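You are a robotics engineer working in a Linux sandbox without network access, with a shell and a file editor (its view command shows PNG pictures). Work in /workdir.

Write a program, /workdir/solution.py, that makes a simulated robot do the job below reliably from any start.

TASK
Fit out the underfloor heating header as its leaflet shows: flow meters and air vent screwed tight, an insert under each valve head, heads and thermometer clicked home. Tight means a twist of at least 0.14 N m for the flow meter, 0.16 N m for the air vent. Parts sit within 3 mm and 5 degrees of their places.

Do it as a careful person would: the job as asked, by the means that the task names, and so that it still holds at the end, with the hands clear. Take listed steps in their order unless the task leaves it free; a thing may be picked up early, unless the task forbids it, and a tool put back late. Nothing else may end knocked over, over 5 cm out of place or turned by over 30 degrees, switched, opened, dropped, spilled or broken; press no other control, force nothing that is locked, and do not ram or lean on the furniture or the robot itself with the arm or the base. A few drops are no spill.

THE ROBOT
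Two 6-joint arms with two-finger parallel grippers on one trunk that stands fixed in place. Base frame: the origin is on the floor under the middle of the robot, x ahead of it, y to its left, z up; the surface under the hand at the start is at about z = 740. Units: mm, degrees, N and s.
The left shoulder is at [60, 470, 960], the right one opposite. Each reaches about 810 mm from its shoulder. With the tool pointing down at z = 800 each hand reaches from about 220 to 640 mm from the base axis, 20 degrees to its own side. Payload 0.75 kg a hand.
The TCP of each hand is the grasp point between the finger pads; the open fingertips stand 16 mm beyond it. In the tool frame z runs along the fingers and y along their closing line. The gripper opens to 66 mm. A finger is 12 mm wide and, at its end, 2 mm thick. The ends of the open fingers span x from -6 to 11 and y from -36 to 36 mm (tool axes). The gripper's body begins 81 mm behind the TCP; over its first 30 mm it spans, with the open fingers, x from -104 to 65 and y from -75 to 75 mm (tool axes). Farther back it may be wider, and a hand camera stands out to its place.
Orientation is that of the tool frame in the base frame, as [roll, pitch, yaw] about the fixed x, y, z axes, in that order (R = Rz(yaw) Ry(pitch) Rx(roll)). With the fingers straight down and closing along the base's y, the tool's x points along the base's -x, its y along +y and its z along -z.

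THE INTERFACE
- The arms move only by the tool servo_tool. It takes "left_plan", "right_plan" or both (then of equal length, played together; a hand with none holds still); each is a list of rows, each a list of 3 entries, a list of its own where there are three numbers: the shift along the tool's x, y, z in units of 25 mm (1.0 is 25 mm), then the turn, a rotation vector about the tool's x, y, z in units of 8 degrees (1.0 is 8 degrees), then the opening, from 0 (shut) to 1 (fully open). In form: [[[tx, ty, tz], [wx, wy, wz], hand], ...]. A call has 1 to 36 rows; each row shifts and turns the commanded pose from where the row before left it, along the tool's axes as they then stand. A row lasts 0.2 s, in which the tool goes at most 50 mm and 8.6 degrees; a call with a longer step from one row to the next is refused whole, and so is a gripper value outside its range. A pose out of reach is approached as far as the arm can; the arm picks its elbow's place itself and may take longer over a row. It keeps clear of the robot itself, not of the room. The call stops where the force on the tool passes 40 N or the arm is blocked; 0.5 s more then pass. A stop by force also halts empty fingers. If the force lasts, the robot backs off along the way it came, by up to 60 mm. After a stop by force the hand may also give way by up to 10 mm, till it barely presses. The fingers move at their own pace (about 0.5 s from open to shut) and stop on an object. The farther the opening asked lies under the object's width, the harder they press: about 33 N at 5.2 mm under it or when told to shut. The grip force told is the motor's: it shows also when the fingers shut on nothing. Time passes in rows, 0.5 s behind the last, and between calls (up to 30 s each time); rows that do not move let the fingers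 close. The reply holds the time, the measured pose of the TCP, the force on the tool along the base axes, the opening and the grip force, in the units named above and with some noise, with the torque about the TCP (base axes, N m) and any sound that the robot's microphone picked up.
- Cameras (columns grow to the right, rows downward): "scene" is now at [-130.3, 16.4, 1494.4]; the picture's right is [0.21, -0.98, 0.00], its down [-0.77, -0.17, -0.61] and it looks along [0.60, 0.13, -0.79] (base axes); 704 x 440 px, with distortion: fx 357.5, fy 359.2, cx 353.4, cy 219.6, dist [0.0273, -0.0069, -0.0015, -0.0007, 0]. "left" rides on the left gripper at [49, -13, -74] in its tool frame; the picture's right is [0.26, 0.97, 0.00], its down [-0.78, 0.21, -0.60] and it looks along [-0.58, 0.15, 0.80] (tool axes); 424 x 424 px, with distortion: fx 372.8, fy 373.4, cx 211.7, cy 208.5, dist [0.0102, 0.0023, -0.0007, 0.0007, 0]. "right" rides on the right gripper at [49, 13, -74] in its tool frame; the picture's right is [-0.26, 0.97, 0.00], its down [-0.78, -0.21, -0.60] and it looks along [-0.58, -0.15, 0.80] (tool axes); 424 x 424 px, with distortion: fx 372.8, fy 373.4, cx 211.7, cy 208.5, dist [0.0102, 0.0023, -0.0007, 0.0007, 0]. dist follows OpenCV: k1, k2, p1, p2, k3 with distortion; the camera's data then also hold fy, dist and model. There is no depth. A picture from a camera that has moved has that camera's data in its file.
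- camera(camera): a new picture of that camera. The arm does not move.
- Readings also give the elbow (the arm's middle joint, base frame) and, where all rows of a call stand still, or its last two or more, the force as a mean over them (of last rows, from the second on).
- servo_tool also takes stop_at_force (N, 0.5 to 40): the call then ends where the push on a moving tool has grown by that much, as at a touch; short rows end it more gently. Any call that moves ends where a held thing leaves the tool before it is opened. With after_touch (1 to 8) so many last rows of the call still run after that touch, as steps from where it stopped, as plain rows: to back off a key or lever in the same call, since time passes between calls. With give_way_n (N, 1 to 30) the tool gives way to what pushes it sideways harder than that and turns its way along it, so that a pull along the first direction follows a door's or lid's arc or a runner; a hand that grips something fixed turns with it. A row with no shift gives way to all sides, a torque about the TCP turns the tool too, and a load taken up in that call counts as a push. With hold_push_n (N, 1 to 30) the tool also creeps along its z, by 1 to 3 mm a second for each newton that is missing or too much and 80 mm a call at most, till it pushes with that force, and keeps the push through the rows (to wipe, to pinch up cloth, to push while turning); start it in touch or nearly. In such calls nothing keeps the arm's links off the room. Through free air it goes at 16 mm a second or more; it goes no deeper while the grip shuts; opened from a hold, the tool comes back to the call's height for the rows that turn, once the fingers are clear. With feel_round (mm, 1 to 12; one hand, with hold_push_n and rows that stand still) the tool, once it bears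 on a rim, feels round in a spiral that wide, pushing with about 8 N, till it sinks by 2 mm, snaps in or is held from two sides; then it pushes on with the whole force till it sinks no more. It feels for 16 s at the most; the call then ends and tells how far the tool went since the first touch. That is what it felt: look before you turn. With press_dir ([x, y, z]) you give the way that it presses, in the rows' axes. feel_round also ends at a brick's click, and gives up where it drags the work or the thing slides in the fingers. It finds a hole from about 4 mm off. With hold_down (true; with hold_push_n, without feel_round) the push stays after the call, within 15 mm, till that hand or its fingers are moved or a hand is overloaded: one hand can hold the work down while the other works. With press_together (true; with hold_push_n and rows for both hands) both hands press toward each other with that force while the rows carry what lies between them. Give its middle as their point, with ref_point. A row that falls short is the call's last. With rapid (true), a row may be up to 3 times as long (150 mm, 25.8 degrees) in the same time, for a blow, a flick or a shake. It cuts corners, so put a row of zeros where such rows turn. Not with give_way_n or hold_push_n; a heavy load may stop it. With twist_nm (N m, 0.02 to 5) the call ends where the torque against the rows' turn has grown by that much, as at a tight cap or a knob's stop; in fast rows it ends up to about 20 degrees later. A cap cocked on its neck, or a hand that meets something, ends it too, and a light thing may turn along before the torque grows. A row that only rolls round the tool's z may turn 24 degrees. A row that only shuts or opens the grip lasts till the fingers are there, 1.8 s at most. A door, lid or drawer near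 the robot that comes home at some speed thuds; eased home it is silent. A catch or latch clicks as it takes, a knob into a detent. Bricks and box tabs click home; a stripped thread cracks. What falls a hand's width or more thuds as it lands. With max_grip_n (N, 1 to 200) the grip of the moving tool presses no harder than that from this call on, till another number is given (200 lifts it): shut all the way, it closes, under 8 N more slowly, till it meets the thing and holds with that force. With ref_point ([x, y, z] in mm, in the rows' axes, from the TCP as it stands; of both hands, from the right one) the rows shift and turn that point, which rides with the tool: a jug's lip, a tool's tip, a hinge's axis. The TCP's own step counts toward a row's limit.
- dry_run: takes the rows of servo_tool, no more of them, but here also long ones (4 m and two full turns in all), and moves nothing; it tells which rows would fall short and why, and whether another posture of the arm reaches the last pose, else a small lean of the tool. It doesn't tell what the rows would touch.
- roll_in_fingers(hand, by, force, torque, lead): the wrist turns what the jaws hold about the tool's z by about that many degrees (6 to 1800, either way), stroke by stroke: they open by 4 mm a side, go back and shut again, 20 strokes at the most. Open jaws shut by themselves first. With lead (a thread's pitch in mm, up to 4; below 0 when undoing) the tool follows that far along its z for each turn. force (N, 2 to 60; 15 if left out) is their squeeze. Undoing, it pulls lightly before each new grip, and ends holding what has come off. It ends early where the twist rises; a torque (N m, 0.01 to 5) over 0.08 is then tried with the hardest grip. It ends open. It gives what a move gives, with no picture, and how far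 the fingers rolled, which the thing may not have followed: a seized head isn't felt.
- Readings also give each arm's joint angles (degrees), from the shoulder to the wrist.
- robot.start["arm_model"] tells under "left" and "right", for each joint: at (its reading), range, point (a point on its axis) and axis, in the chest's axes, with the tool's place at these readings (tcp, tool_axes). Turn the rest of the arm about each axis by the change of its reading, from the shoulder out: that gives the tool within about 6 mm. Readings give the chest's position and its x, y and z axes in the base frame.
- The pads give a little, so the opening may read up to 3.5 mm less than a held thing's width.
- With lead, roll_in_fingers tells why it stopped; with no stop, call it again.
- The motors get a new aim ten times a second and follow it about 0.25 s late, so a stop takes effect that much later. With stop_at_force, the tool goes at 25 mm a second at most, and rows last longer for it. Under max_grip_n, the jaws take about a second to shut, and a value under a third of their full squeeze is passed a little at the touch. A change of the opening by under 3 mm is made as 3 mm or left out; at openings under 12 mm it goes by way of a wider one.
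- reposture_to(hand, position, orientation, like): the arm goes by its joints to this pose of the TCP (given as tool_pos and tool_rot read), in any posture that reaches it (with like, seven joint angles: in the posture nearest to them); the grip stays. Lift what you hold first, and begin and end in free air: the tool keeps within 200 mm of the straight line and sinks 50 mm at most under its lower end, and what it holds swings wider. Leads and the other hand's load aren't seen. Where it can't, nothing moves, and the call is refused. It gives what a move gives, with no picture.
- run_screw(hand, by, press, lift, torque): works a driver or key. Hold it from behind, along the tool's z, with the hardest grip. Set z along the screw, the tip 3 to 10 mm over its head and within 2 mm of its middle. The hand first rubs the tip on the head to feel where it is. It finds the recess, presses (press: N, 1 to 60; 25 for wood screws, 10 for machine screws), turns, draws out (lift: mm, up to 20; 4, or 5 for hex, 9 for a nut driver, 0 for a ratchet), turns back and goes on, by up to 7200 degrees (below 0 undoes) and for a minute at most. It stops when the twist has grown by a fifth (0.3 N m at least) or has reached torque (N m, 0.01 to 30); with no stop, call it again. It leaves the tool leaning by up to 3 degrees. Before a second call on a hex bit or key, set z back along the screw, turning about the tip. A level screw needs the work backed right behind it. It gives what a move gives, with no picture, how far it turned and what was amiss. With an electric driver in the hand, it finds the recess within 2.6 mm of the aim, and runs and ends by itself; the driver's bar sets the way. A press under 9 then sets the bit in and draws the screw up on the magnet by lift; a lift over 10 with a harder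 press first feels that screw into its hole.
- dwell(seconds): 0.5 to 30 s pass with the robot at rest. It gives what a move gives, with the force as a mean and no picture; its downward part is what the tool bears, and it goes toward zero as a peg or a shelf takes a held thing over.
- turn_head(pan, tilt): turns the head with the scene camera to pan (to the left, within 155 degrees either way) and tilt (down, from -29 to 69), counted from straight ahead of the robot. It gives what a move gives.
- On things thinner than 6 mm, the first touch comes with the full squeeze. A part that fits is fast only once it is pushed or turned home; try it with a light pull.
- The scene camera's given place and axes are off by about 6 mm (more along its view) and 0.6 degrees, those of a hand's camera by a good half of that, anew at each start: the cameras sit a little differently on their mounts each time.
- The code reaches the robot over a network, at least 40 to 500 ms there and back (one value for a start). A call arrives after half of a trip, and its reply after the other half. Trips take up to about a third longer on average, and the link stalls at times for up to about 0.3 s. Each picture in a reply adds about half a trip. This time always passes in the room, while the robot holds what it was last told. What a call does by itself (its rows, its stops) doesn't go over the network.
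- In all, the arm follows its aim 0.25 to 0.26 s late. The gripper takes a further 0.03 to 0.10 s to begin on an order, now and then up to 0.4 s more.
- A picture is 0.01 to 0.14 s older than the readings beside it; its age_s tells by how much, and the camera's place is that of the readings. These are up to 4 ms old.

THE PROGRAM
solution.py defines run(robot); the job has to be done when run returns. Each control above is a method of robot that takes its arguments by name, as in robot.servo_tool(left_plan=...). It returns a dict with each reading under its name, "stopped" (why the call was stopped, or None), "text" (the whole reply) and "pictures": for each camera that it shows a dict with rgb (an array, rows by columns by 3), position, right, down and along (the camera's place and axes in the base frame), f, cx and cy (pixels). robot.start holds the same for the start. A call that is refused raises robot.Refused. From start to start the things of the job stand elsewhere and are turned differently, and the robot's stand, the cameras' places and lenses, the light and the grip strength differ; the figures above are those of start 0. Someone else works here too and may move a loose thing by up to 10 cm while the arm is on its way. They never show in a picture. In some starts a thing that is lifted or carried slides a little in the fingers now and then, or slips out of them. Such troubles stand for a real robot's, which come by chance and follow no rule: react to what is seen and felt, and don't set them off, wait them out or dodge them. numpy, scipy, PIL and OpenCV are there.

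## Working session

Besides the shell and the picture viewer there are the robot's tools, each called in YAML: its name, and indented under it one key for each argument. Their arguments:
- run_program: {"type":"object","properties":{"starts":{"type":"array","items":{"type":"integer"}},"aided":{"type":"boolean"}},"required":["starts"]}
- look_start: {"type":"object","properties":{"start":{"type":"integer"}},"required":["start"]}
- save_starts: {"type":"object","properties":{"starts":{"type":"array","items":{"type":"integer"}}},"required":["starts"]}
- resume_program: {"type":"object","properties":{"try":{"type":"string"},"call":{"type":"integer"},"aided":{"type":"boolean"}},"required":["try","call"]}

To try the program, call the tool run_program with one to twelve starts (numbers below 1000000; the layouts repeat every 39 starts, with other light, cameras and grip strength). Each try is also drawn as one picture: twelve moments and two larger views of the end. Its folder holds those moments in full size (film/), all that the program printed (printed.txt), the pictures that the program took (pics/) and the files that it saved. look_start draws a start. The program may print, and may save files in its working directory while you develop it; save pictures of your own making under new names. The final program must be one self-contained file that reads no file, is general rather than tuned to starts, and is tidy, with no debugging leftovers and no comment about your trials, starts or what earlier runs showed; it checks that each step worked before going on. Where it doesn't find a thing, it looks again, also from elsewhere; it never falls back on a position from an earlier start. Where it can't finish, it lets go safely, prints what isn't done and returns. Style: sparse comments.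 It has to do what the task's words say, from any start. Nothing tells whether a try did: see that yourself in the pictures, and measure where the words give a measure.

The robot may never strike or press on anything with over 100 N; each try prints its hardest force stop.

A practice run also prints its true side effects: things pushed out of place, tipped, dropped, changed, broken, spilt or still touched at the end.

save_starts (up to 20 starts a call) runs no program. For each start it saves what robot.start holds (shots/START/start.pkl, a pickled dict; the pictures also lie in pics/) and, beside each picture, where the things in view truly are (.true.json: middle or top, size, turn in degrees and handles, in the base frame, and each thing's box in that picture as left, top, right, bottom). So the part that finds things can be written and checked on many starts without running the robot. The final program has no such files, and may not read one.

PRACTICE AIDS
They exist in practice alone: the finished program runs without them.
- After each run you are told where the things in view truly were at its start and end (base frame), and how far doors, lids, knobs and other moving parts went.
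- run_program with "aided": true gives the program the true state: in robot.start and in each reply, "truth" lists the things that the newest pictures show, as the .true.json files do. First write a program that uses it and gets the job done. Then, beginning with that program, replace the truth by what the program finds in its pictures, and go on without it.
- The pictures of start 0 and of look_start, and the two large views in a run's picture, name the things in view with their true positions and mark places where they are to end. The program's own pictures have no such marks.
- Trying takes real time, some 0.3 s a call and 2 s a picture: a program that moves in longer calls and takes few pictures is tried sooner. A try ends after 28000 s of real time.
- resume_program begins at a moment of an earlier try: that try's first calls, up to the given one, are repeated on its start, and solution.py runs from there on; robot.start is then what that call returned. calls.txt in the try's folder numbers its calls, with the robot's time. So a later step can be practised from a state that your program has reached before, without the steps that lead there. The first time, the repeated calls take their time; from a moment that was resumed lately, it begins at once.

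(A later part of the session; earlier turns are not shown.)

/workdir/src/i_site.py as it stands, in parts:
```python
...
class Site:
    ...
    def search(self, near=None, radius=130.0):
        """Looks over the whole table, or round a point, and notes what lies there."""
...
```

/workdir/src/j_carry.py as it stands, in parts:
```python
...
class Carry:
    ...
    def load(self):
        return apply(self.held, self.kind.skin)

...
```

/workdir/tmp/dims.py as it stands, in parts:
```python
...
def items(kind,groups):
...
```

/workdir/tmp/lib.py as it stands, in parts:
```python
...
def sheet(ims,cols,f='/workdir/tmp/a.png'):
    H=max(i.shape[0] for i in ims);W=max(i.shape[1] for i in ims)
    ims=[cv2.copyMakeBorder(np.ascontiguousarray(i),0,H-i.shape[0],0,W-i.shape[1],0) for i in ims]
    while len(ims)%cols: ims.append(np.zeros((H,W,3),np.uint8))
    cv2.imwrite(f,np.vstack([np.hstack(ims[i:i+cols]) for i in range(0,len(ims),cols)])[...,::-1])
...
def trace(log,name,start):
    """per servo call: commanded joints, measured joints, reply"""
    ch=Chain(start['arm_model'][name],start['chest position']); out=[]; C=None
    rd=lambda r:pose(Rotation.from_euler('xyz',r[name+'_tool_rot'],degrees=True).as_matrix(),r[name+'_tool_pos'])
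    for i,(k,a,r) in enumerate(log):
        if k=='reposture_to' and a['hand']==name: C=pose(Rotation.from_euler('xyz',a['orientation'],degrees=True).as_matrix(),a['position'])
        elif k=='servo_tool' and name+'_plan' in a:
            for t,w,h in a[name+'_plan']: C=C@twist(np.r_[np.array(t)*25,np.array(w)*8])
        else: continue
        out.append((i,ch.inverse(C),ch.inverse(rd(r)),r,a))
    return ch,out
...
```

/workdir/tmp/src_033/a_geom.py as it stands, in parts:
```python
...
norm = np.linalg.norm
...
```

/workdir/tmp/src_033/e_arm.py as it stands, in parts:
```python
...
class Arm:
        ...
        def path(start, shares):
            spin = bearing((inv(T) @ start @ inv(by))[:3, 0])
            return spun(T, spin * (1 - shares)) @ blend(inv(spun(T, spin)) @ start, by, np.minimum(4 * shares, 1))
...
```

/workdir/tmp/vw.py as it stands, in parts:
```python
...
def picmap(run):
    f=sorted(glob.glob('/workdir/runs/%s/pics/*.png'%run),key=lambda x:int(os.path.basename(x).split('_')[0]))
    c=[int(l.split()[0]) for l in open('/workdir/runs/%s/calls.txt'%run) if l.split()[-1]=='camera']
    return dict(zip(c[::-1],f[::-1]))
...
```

```bash
cd /workdir && ls runs/037_start335/film; cat tmp/sm.py; python3 - <<'E'
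import glob,pickle,numpy as np,re
Z=[]
for r in sorted(glob.glob('/workdir/runs/03[012]*')+glob.glob('/workdir/runs/028*')):
    L=pickle.load(open(r+'/log.pkl','rb')); last={}
    for n,k,a,rep in L:
        for t in rep.get('truth') or []:
            if t['name']=='valve head' and 830<t['centre'][2]<845: last[(round(t['centre'][0]/25),round(t['centre'][1]/5))]=(n,t['centre'][2])
    Z+=[(z,r[-11:]) for n,z in sorted(last.values())[-3:]]
Z.sort(); print(len(Z),Z[:2],Z[len(Z)//2],Z[-8:])
E
```

```text
00_0s.png
01_64s.png
02_135s.png
03_213s.png
04_342s.png
05_556s.png
06_854s.png
07_1127s.png
08_1399s.png
09_1645s.png
10_2024s.png
11_2427s.png
import sys,pickle,re,glob,os,numpy as np
def summary(run):
    L=open(run+'/log.txt').read().split('\n'); out=[]; cur=None
    for l in L:
        w=l.split()
        if len(w)<2: continue
        if w[1]=='==': cur=dict(n=w[0],name=w[-2][:4]+w[-1],picks=0,puts=0,probes=0,press=0,strokes=0,ev=[],st=''); out.append(cur)
        elif w[1]=='END': print(' ',l)
        elif cur is None:
            if w[1] in('calibrated','!!') or 'Error' in l: print(' ',l[:150])
        elif w[1]=='shut': cur['picks']+=1
        elif w[1]=='put': cur['puts']+=1
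        elif w[1]=='set': cur['probes']+=1
        elif w[1]=='press': cur['press']+=1
        elif w[1]=='stroke': cur['strokes']+=1
        elif w[1]=='rise': cur['st2']='rise '+w[2]
        elif w[1]=='survey': cur['ev'].append(w[0]+' search'+w[2])
        elif w[1]=='stands': cur['st']=' '.join(w[2:-2 if 'ther' not in cur['name'] else None])
        elif w[1]=='TROUBLE': cur['ev'].append(l[:90])
        elif w[1]=='!!': cur['ev'].append(re.sub(r'\(.*','',l)[:60].replace('!! ','').replace(' stopped in row ','S').replace('heard: ',''))
        elif w[1:3]==['in','hand']:
            x=[abs(float(v.strip('[]'))) for v in w[5:11]]
            if max(x[:3])>2.5 or max(x[3:5])>5 or float(w[3])<.4: cur['ev'].append('%s slid %s %s'%(w[0],w[3],' '.join(w[5:11])))
        elif 'Error' in l or 'Refused' in l or 'Exit' in l: cur['ev'].append(l[:200])
    for c in out: print('  %s %s pk%d pt%d pr%d ps%d st%d %s %s'%(c['n'],c['name'],c['picks'],c['puts'],c['probes'],c['press'],c['strokes'],c['st'],c.get('st2','')),'; '.join(c['ev'])[:600])
    last={}
    for n,k,a,r in pickle.load(open(run+'/log.pkl','rb')):
        for t in r.get('truth') or []:
            if t['centre'][2]>815 and t['name'] in('flow meter','air vent','valve insert','valve head','thermometer'): last[(t['name'].split()[-1][:3],round(t['centre'][0]/3),round(t['centre'][1]/3))]=(n,t)
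    best={}
    for k,(n,t) in sorted(last.items(),key=lambda x:-x[1][0]):
        if sum(b[0]==k[0] for b in best)<(1 if k[0] in('ven','the') else 3) and not any(b[0]==k[0] and abs(b[2]-k[2])<9 for b in best): best[k]=t
    if best: print('  true:',' '.join('%s z%.0f t%d%s'%(k[0],t['centre'][2],t['tilt'],' y%d'%t['yaw'] if k[0]=='the' else '') for k,t in sorted(best.items())))
for a in sys.argv[1:]:
    for run in sorted(glob.glob('/workdir/runs/%s*'%a)): print(os.path.basename(run)); summary(run)
139 [(837.0, '/028_start5'), (837.0, '/028_start5')] (837.0, '031_start30') [(837.0, '32_start113'), (837.0, '32_start113'), (837.0, '32_start113'), (838.0, '028_start11'), (838.0, '031_start32'), (839.0, '032_start73'), (840.0, '032_start73'), (840.0, '032_start73')]
```

```bash
cd /workdir && python3 tmp/sm.py 028_start11 031_start32 | grep "head\|true\|start" | cut -c1-260; python3 - <<'E'
import glob,re
tot=0;no=[]
for f in sorted(glob.glob('/workdir/runs/03[012]*/log.txt')+glob.glob('/workdir/runs/028*/log.txt')):
    if re.search(r'032_start(70|73|74|61|52|43)/',f): continue
    d={}; key=None
    for l in open(f):
        w=l.split()
        if len(w)>2 and w[1]=='==': key=tuple(w[2:]); d.setdefault(key,[0,''])
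        if key and '!!' in l and ('snap' in l or 'click' in l): d[key][0]+=1
        if key and len(w)>1 and w[1]=='stands': d[key][1]=l.strip()
    for k,v in d.items():
        if 'head' in k or 'thermometer' in k:
            tot+=1
            if not v[0]: no.append((f.split('/')[3],k,v[1]))
print(tot,'pushed parts; no click heard in',no)
E
cat > tmp/t_ins.py <<'E'
import sys,glob,os,cv2,json,numpy as np
exec(open('/workdir/tmp/lib.py').read())
ims=[]
for r in sorted(glob.glob('/workdir/runs/%s*'%sys.argv[1])):
    im=cv2.imread(sorted(glob.glob(r+'/film/*.png'))[int(sys.argv[2])])[...,::-1]; print(r[-3:],im.shape,end='; ')
E
python3 tmp/t_ins.py 037 10; cat runs/037_start335/pics/008_left.json | head -c 700
```

```text
028_start11
  907 head0 pk1 pt0 pr1 ps1 st0 0.49 [-0.1 -0.0 -0.0] tilt 0.07  962 snap
  970 head1 pk1 pt0 pr1 ps1 st0 0.61 [-0.1 -0.1 0.9] tilt 2.31  1028 snap
  1036 head2 pk1 pt0 pr1 ps1 st0 0.59 [-0.2 -0.1 0.6] tilt 0.39  1089 snap
  true: hea z837 t0 hea z838 t2 hea z837 t0 ins z822 t0 ins z822 t0 ins z822 t0 met z844 t0 met z844 t0 met z844 t0 the z821 t0 y-91 ven z844 t0
031_start32
  806 head1 pk1 pt0 pr1 ps1 st0 0.47 [0.3 0.1 0.6] tilt 2.28  861 snap
  869 head0 pk1 pt0 pr1 ps1 st0 0.54 [-0.4 0.4 0.3] tilt 0.39  921 snap
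  929 head2 pk1 pt0 pr1 ps1 st0 0.56 [-0.2 -0.4 0.0] tilt 0.31  989 snap
  true: hea z838 t3 hea z837 t0 hea z837 t0 ins z822 t0 ins z822 t0 ins z822 t0 met z844 t0 met z844 t0 met z844 t0 the z821 t2 y-90 ven z844 t0
164 pushed parts; no click heard in [('030_start28', ('valve', 'head', '2'), '')]
323 (400, 640, 3); 325 (400, 640, 3); 326 (400, 640, 3); 327 (400, 640, 3); 328 (400, 640, 3); 329 (400, 640, 3); 330 (400, 640, 3); 331 (400, 640, 3); 332 (400, 640, 3); 333 (400, 640, 3); 335 (400, 640, 3); 336 (400, 640, 3); cat: runs/037_start335/pics/008_left.json: No such file or directory
```

```bash
cd /workdir && cat > tmp/t_ins.py <<'E'
exec(open('/workdir/tmp/lib.py').read())
ims=[]
for r in sorted(glob.glob('/workdir/runs/%s*'%sys.argv[1])):
    F=sorted([f for f in glob.glob(r+'/pics/*.png') if 'scene' not in f],key=lambda x:int(os.path.basename(x).split('_')[0]))
    # first stretch of pictures with a white head in the fingers
    w=[]
    for f in F:
        im=cv2.imread(f).astype(float)[190:270,170:255]; w.append(((im.min(-1)>95)&(im.max(-1)<1.45*im.min(-1))).mean())
    w=np.array(w); k0=int(.55*len(F)); k=k0+np.flatnonzero(np.convolve(w[k0:]>.75,np.ones(4),'valid')>3.5)[0]
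    j=k
    while True:
        j-=1; im=cv2.imread(F[j]).astype(float); b=((im[...,2]>1.9*im[...,0])&(im[...,1]>1.5*im[...,0]))[150:300,120:300].mean()
        if b>.2: break
    im=cv2.imread(F[j])[::-1,::-1,::-1].copy(); cv2.putText(im,r[-3:]+' '+os.path.basename(F[j])[:-4],(3,18),0,.6,(255,255,0),2); ims.append(cv2.resize(im,(350,350)))
sheet(ims,4)
E
python3 tmp/t_ins.py 037
```

```text
Traceback (most recent call last):
  File "/workdir/tmp/t_ins.py", line 9, in <module>
    w=np.array(w); k0=int(.55*len(F)); k=k0+np.flatnonzero(np.convolve(w[k0:]>.75,np.ones(4),'valid')>3.5)[0]
                                            ~~~~~~~~~~~~~~~~~~~~~~~~~~~~~~~~~~~~~~~~~~~~~~~~~~~~~~~~~~~~~~^^^
IndexError: index 0 is out of bounds for axis 0 with size 0
```

View /workdir/tmp/a.png

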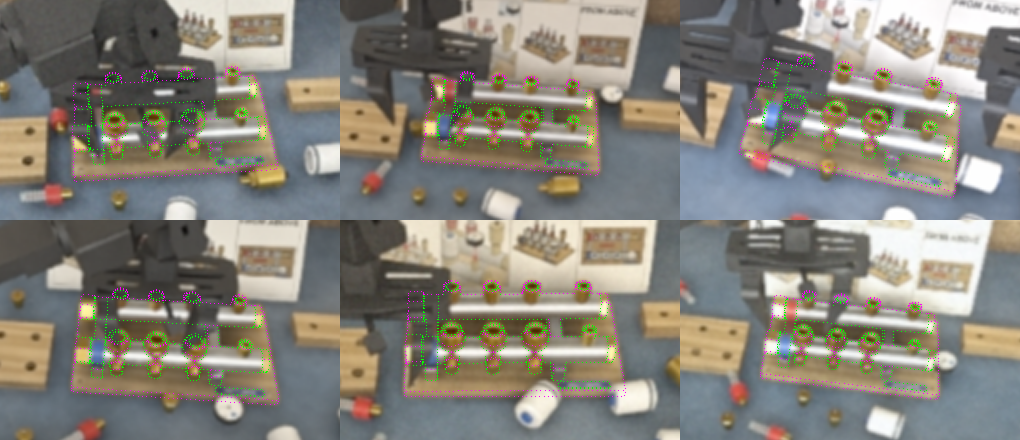

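```bash
cd /workdir && cat > tmp/t_ins.py <<'E'
exec(open('/workdir/tmp/lib.py').read())
ims=[]
for r in sorted(glob.glob('/workdir/runs/%s*'%sys.argv[1])):
    F=sorted([f for f in glob.glob(r+'/pics/*.png') if 'scene' not in f],key=lambda x:int(os.path.basename(x).split('_')[0]))
    runs=[list(g) for k,g in itertools.groupby(F,lambda f:'left' in os.path.basename(f))]
    print(r[-3:],' '.join(('L' if 'left' in g[0] else 'R')+str(len(g)) for g in runs[-8:]))
    def brass(f):
        im=cv2.imread(f).astype(float); return ((im[...,2]>1.9*im[...,0])&(im[...,1]>1.5*im[...,0]))[60:300,110:310].mean()
    f=[g[-1] for g in runs if 'left' in g[0] and len(g)>8 and brass(g[-1])>.25][-1]
    im=cv2.imread(f)[::-1,::-1,::-1].copy(); cv2.putText(im,r[-3:]+' '+os.path.basename(f)[:-4],(3,18),0,.6,(255,255,0),2); ims.append(cv2.resize(im,(370,370)))
sheet(ims,4,'/workdir/tmp/b.png')
E
python3 tmp/t_ins.py 037
```

```text
323 L7 R16 L13 R7 L35 R22 L30 R47
325 L7 R14 L15 R7 L44 R15 L30 R45
326 L7 R14 L14 R7 L35 R19 L30 R45Traceback (most recent call last):
  File "/workdir/tmp/t_ins.py", line 9, in <module>
    f=[g[-1] for g in runs if 'left' in g[0] and len(g)>8 and brass(g[-1])>.25][-1]
      ~~~~~~~~~~~~~~~~~~~~~~~~~~~~~~~~~~~~~~~~~~~~~~~~~~~~~~~~~~~~~~~~~~~~~~~~~^^^^
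IndexError: list index out of range
```

View /workdir/tmp/b.png

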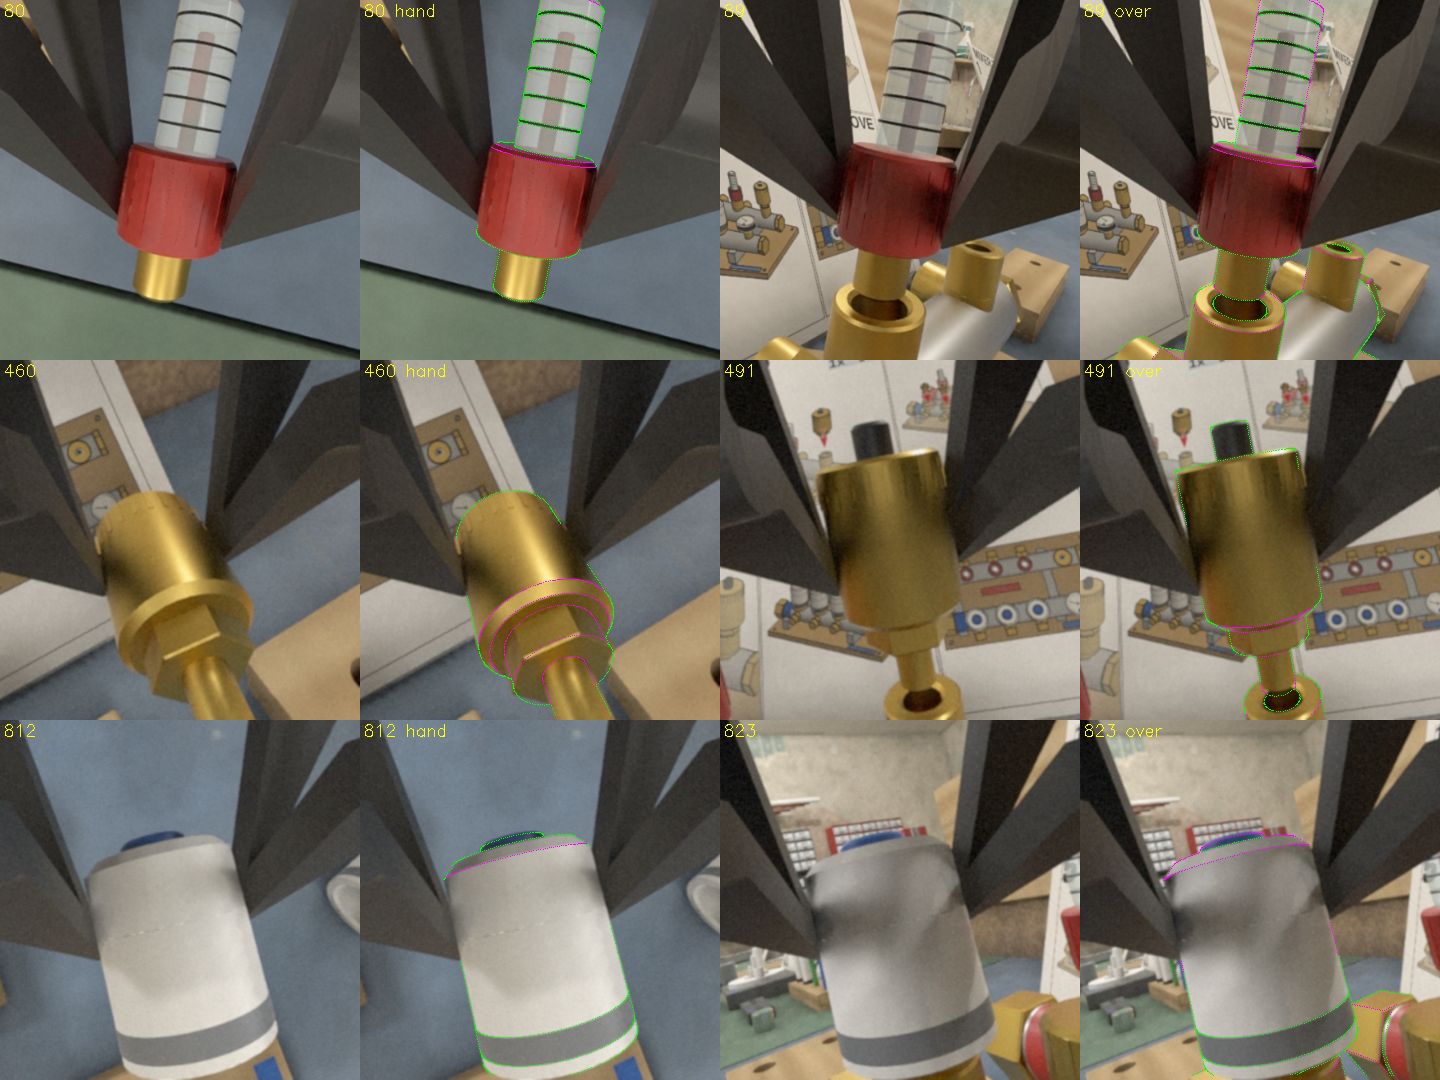

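```bash
cd /workdir && sed -i 's/and brass(g\[-1\])>.25\]/and brass(g[-1])>.08]/' tmp/t_ins.py && rm tmp/b.png && python3 tmp/t_ins.py 037 && ls tmp/b.png
```

```text
323 L7 R16 L13 R7 L35 R22 L30 R47
325 L7 R14 L15 R7 L44 R15 L30 R45
326 L7 R14 L14 R7 L35 R19 L30 R45
327 L7 R13 L27 R15 L5 R39 L24 R40
328 L16 R7 L37 R6 L30 R20 L10 R13
329 L14 R7 L35 R1 L3 R14 L40 R49
330 L7 R12 L14 R6 L34 R23 L30 R48
331 L7 R14 L14 R7 L29 R14 L36 R47
332 L7 R14 L20 R7 L39 R15 L44 R40
333 L7 R13 L57 R15 L40 R10 L2 R25
335 L1 R1 L7 R12 L61 R15 L30 R45
336 L26 R15 L5 R44 L5 R10 L10 R52
tmp/b.png
```

View /workdir/tmp/b.png

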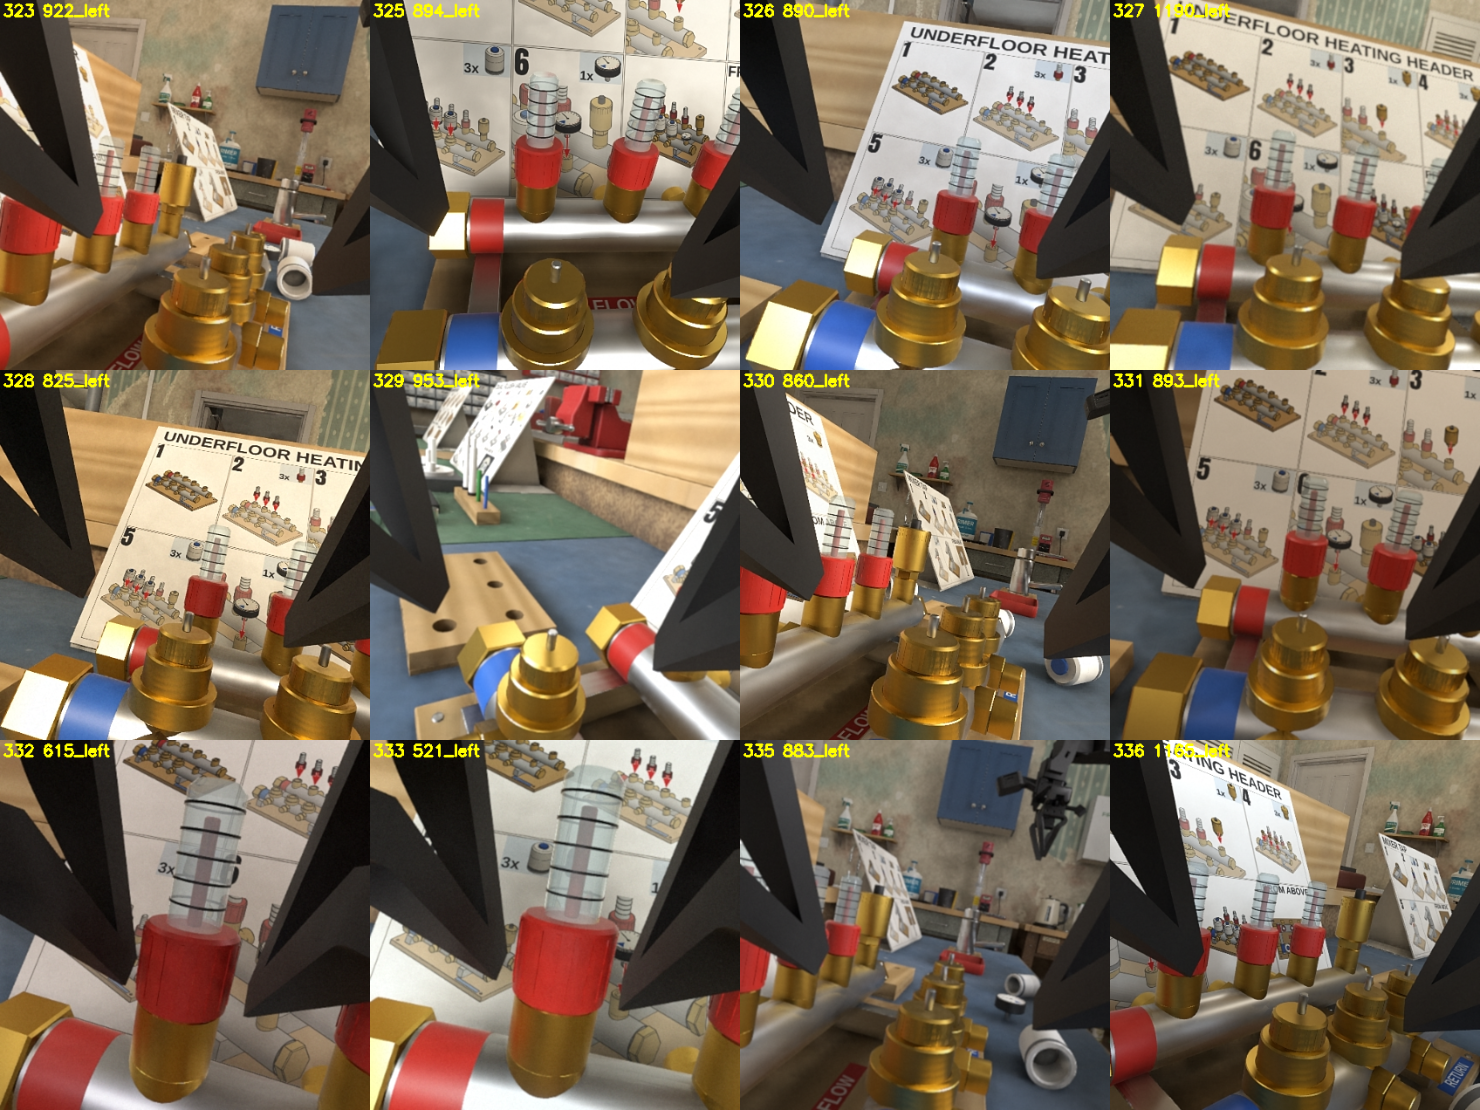

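```bash
cd /workdir && cat > tmp/t_ins2.py <<'E'
exec(open('/workdir/tmp/lib.py').read())
want={325:[(465,-5)],326:[(465,-5)],327:[(565,-55)],328:[(465,-5)],329:[(465,-5),(465,50)],331:[(515,-55)],332:[(515,-5),(515,105)],333:[(465,100),(465,155)]}
ims=[]
for s,ports in want.items():
    r='/workdir/runs/037_start%d'%s
    F=sorted([f for f in glob.glob(r+'/pics/*.png') if 'scene' not in f],key=lambda x:int(os.path.basename(x).split('_')[0]))
    g=[g for g in (list(g) for k,g in itertools.groupby(F,lambda f:'left' in os.path.basename(f))) if 'left' in g[0] and len(g)>20][-1]
    if s in (332,333): g=g[:-10]
    for x,y in ports:
        ok=[]
        for f in g:
            j=json.load(open(f[:-3]+'json')); X=(np.array([x,y,830])-j['position'])@np.array([j['right'],j['down'],j['along']]).T
            if norm(X)<150 and abs(X[0]/X[2])<.2 and abs(X[1]/X[2])<.45: ok.append(f)
        f=ok[-1]; im=cv2.imread(f)[::-1,::-1,::-1][130:].copy(); cv2.putText(im,'%d y=%d %s'%(s,y,os.path.basename(f)[:-4]),(3,18),0,.6,(255,255,0),2); ims.append(cv2.resize(im,None,fx=.8,fy=.8))
sheet(ims,4,'/workdir/tmp/c.png')
E
rm -f tmp/c.png; python3 tmp/t_ins2.py && ls tmp/c.png
```

```text
Traceback (most recent call last):
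  File "/workdir/tmp/t_ins2.py", line 14, in <module>
    f=ok[-1]; im=cv2.imread(f)[::-1,::-1,::-1][130:].copy(); cv2.putText(im,'%d y=%d %s'%(s,y,os.path.basename(f)[:-4]),(3,18),0,.6,(255,255,0),2); ims.append(cv2.resize(im,None,fx=.8,fy=.8))
      ~~^^^^
IndexError: list index out of range
```

```bash
cd /workdir && python3 - <<'E'
s=open('tmp/t_ins2.py').read()
s=s.replace("    if s in (332,333): g=g[:-10]\n","")
s=s.replace("<.45: ok.append(f)","<.5:\n                im=cv2.imread(f).astype(float)[120:230,180:245]\n                if ((im.min(-1)>95)&(im.max(-1)<1.3*im.min(-1))).mean()<.6: ok.append(f)")
s=s.replace("        f=ok[-1];","        if not ok: print('none',s,y); continue\n        f=ok[-1];").replace("<.2 and","<.3 and")
open('tmp/t_ins2.py','w').write(s)
E
python3 tmp/t_ins2.py && ls tmp/c.png
```

```text
none 327 -55
tmp/c.png
```

View /workdir/tmp/c.png

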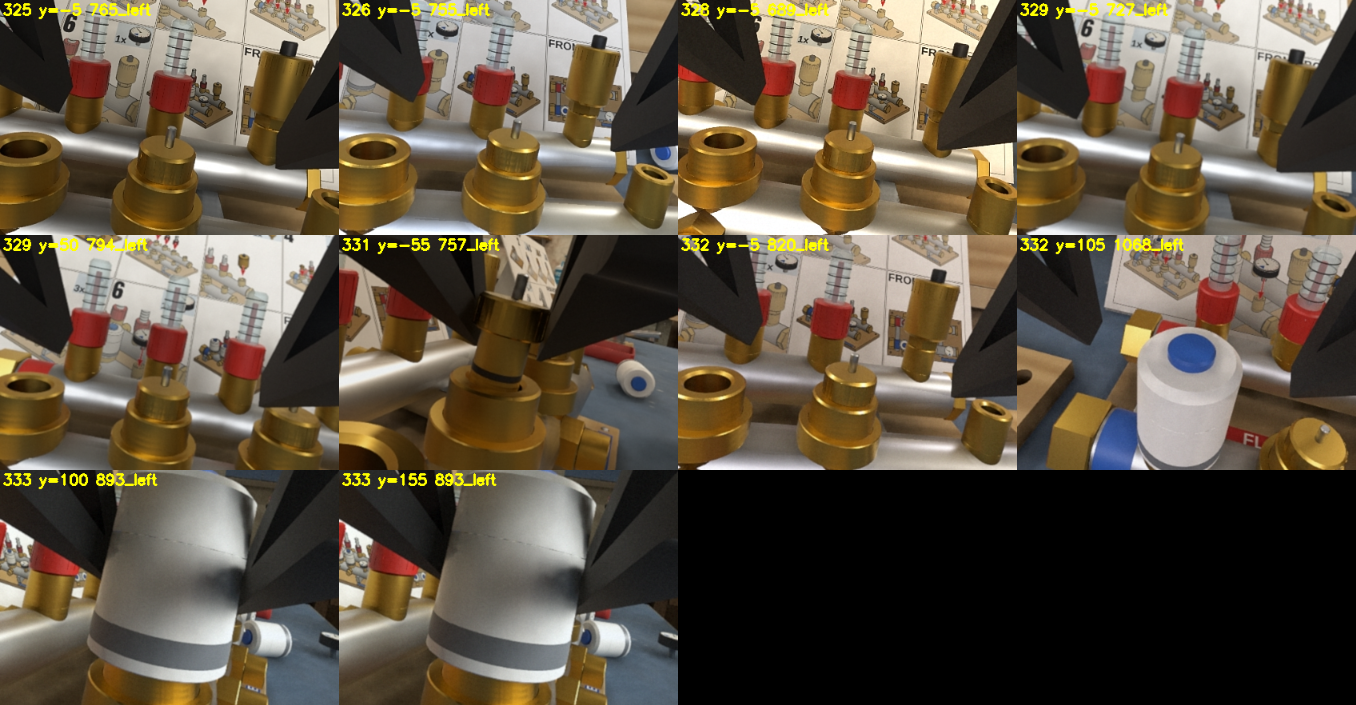

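```bash
cd /workdir && cat > tmp/t_ins3.py <<'E'
exec(open('/workdir/tmp/lib.py').read())
ims=[]
for s,gi,ks in ((327,-3,[-1]),(331,-2,[9,10,-11]),(332,-2,[29,-13]),(333,-4,[19,29])):
    r='/workdir/runs/037_start%d'%s
    F=sorted([f for f in glob.glob(r+'/pics/*.png') if 'scene' not in f],key=lambda x:int(os.path.basename(x).split('_')[0]))
    g=[list(g) for k,g in itertools.groupby(F,lambda f:'left' in os.path.basename(f))][gi]
    for k in ks:
        f=g[k]; im=cv2.imread(f)[::-1,::-1,::-1][130:].copy(); cv2.putText(im,'%d %s'%(s,os.path.basename(f)[:-4]),(3,18),0,.6,(255,255,0),2); ims.append(cv2.resize(im,None,fx=.8,fy=.8))
sheet(ims,4,'/workdir/tmp/c.png')
E
rm -f tmp/c.png; python3 tmp/t_ins3.py; cmp solution.py runs/037_start336/solution.py && echo same-as-run; grep -n "#" solution.py | cut -c1-130; grep -n "print(\|import \|open(\|truth\|pickle" solution.py
```

```text
same-as-run
25:# ---------------------------------------------------------------- geometry
124:# ---------------------------------------------------------------- kinematics
188:# ---------------------------------------------------------------- solids
356:# ---------------------------------------------------------------- the things of the job
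483:# ---------------------------------------------------------------- pictures
485:# material: typical colour, spread of its brightness, spread of its hue
672:# ---------------------------------------------------------------- the arms
679:STIFFNESS = np.array([2.0, 4.4, 5.1, 0.9, 1.6, 0.21])  # N m for each degree that a joint lags
948:        # a slim top could slip between the points
1060:# ---------------------------------------------------------------- calibration
1172:# ---------------------------------------------------------------- finding loose things
1174:# material: log brightness, warmth and purpleness as against the table, and their spreads
1185:GLEAM = (0.62, 0.7, -0.35, 0.22, 0.22, 0.1)  # brass where it mirrors a lamp
1339:# ---------------------------------------------------------------- choosing grips
1578:# ---------------------------------------------------------------- what is where
1771:# ---------------------------------------------------------------- a part in the hand
1943:# ---------------------------------------------------------------- the job
1945:NECK = pose(None, [0, 0, 6])  # about here a part tilts in its port
1:import collections
2:import contextlib
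3:import copy
4:import functools
5:import itertools
7:import cv2
8:import numpy as np
9:from scipy.optimize import least_squares, nnls
10:from scipy.spatial import ConvexHull
11:from scipy.spatial.transform import Rotation
2239:                print("%s %d: %s" % (key[0].name, key[1] + 1, trouble))
2257:            print("Not done: %s %d" % (kind.name, index + 1))
2259:            print("The header is fitted out.")
2279:        print("Stopped:", trouble)
```

View /workdir/tmp/c.png

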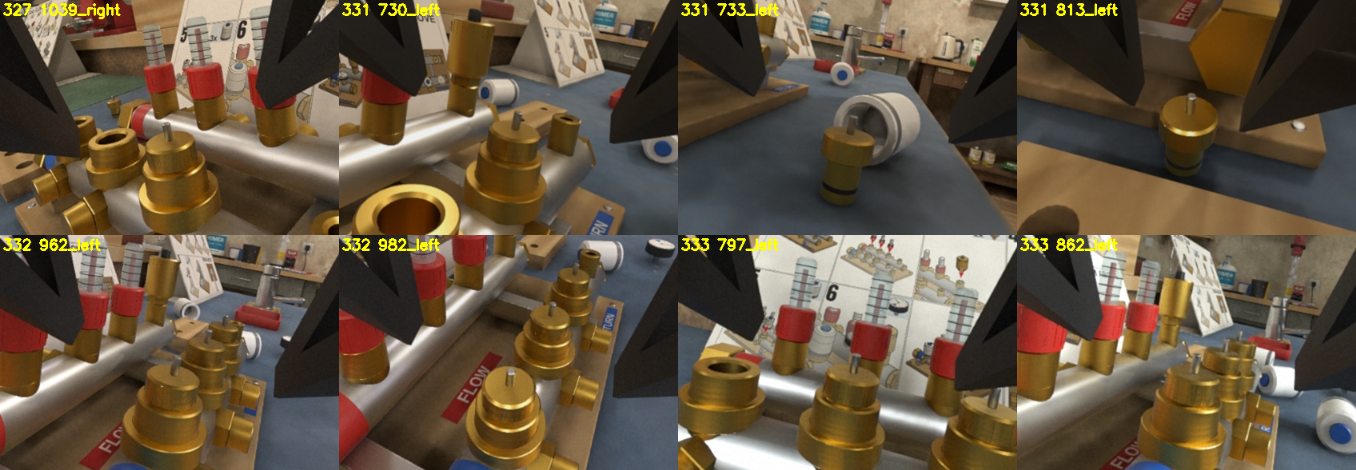

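View /workdir/runs/037_start329/film.png

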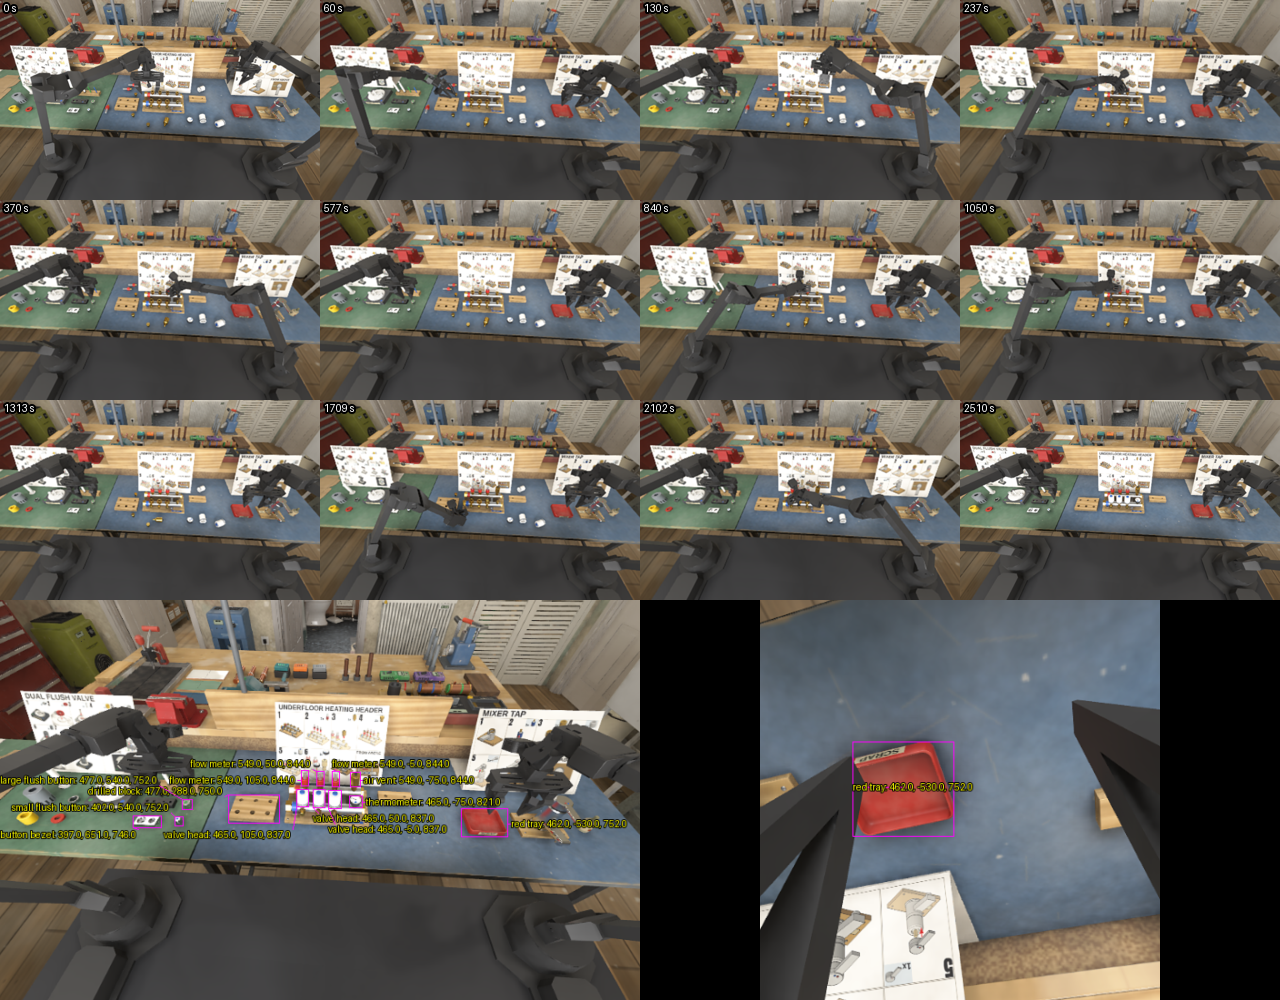

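```bash
cd /workdir && cmp solution.py tmp/final_035.py && echo same && python3 -m py_compile solution.py && echo compiles && wc -l solution.py && grep -nE "open\(|np\.load|imread|pickle|imwrite|truth|dbg" solution.py; grep -nE "^\s*(import|from) " solution.py; ls; ls -d */ | head -30
```

```text
same
compiles
2280 solution.py
1:import collections
2:import contextlib
3:import copy
4:import functools
5:import itertools
7:import cv2
8:import numpy as np
9:from scipy.optimize import least_squares, nnls
10:from scipy.spatial import ConvexHull
11:from scipy.spatial.transform import Rotation
__pycache__
build.py
pics
runs
shots
solution.py
src
start0
tmp
__pycache__/
pics/
runs/
shots/
src/
start0/
tmp/
```

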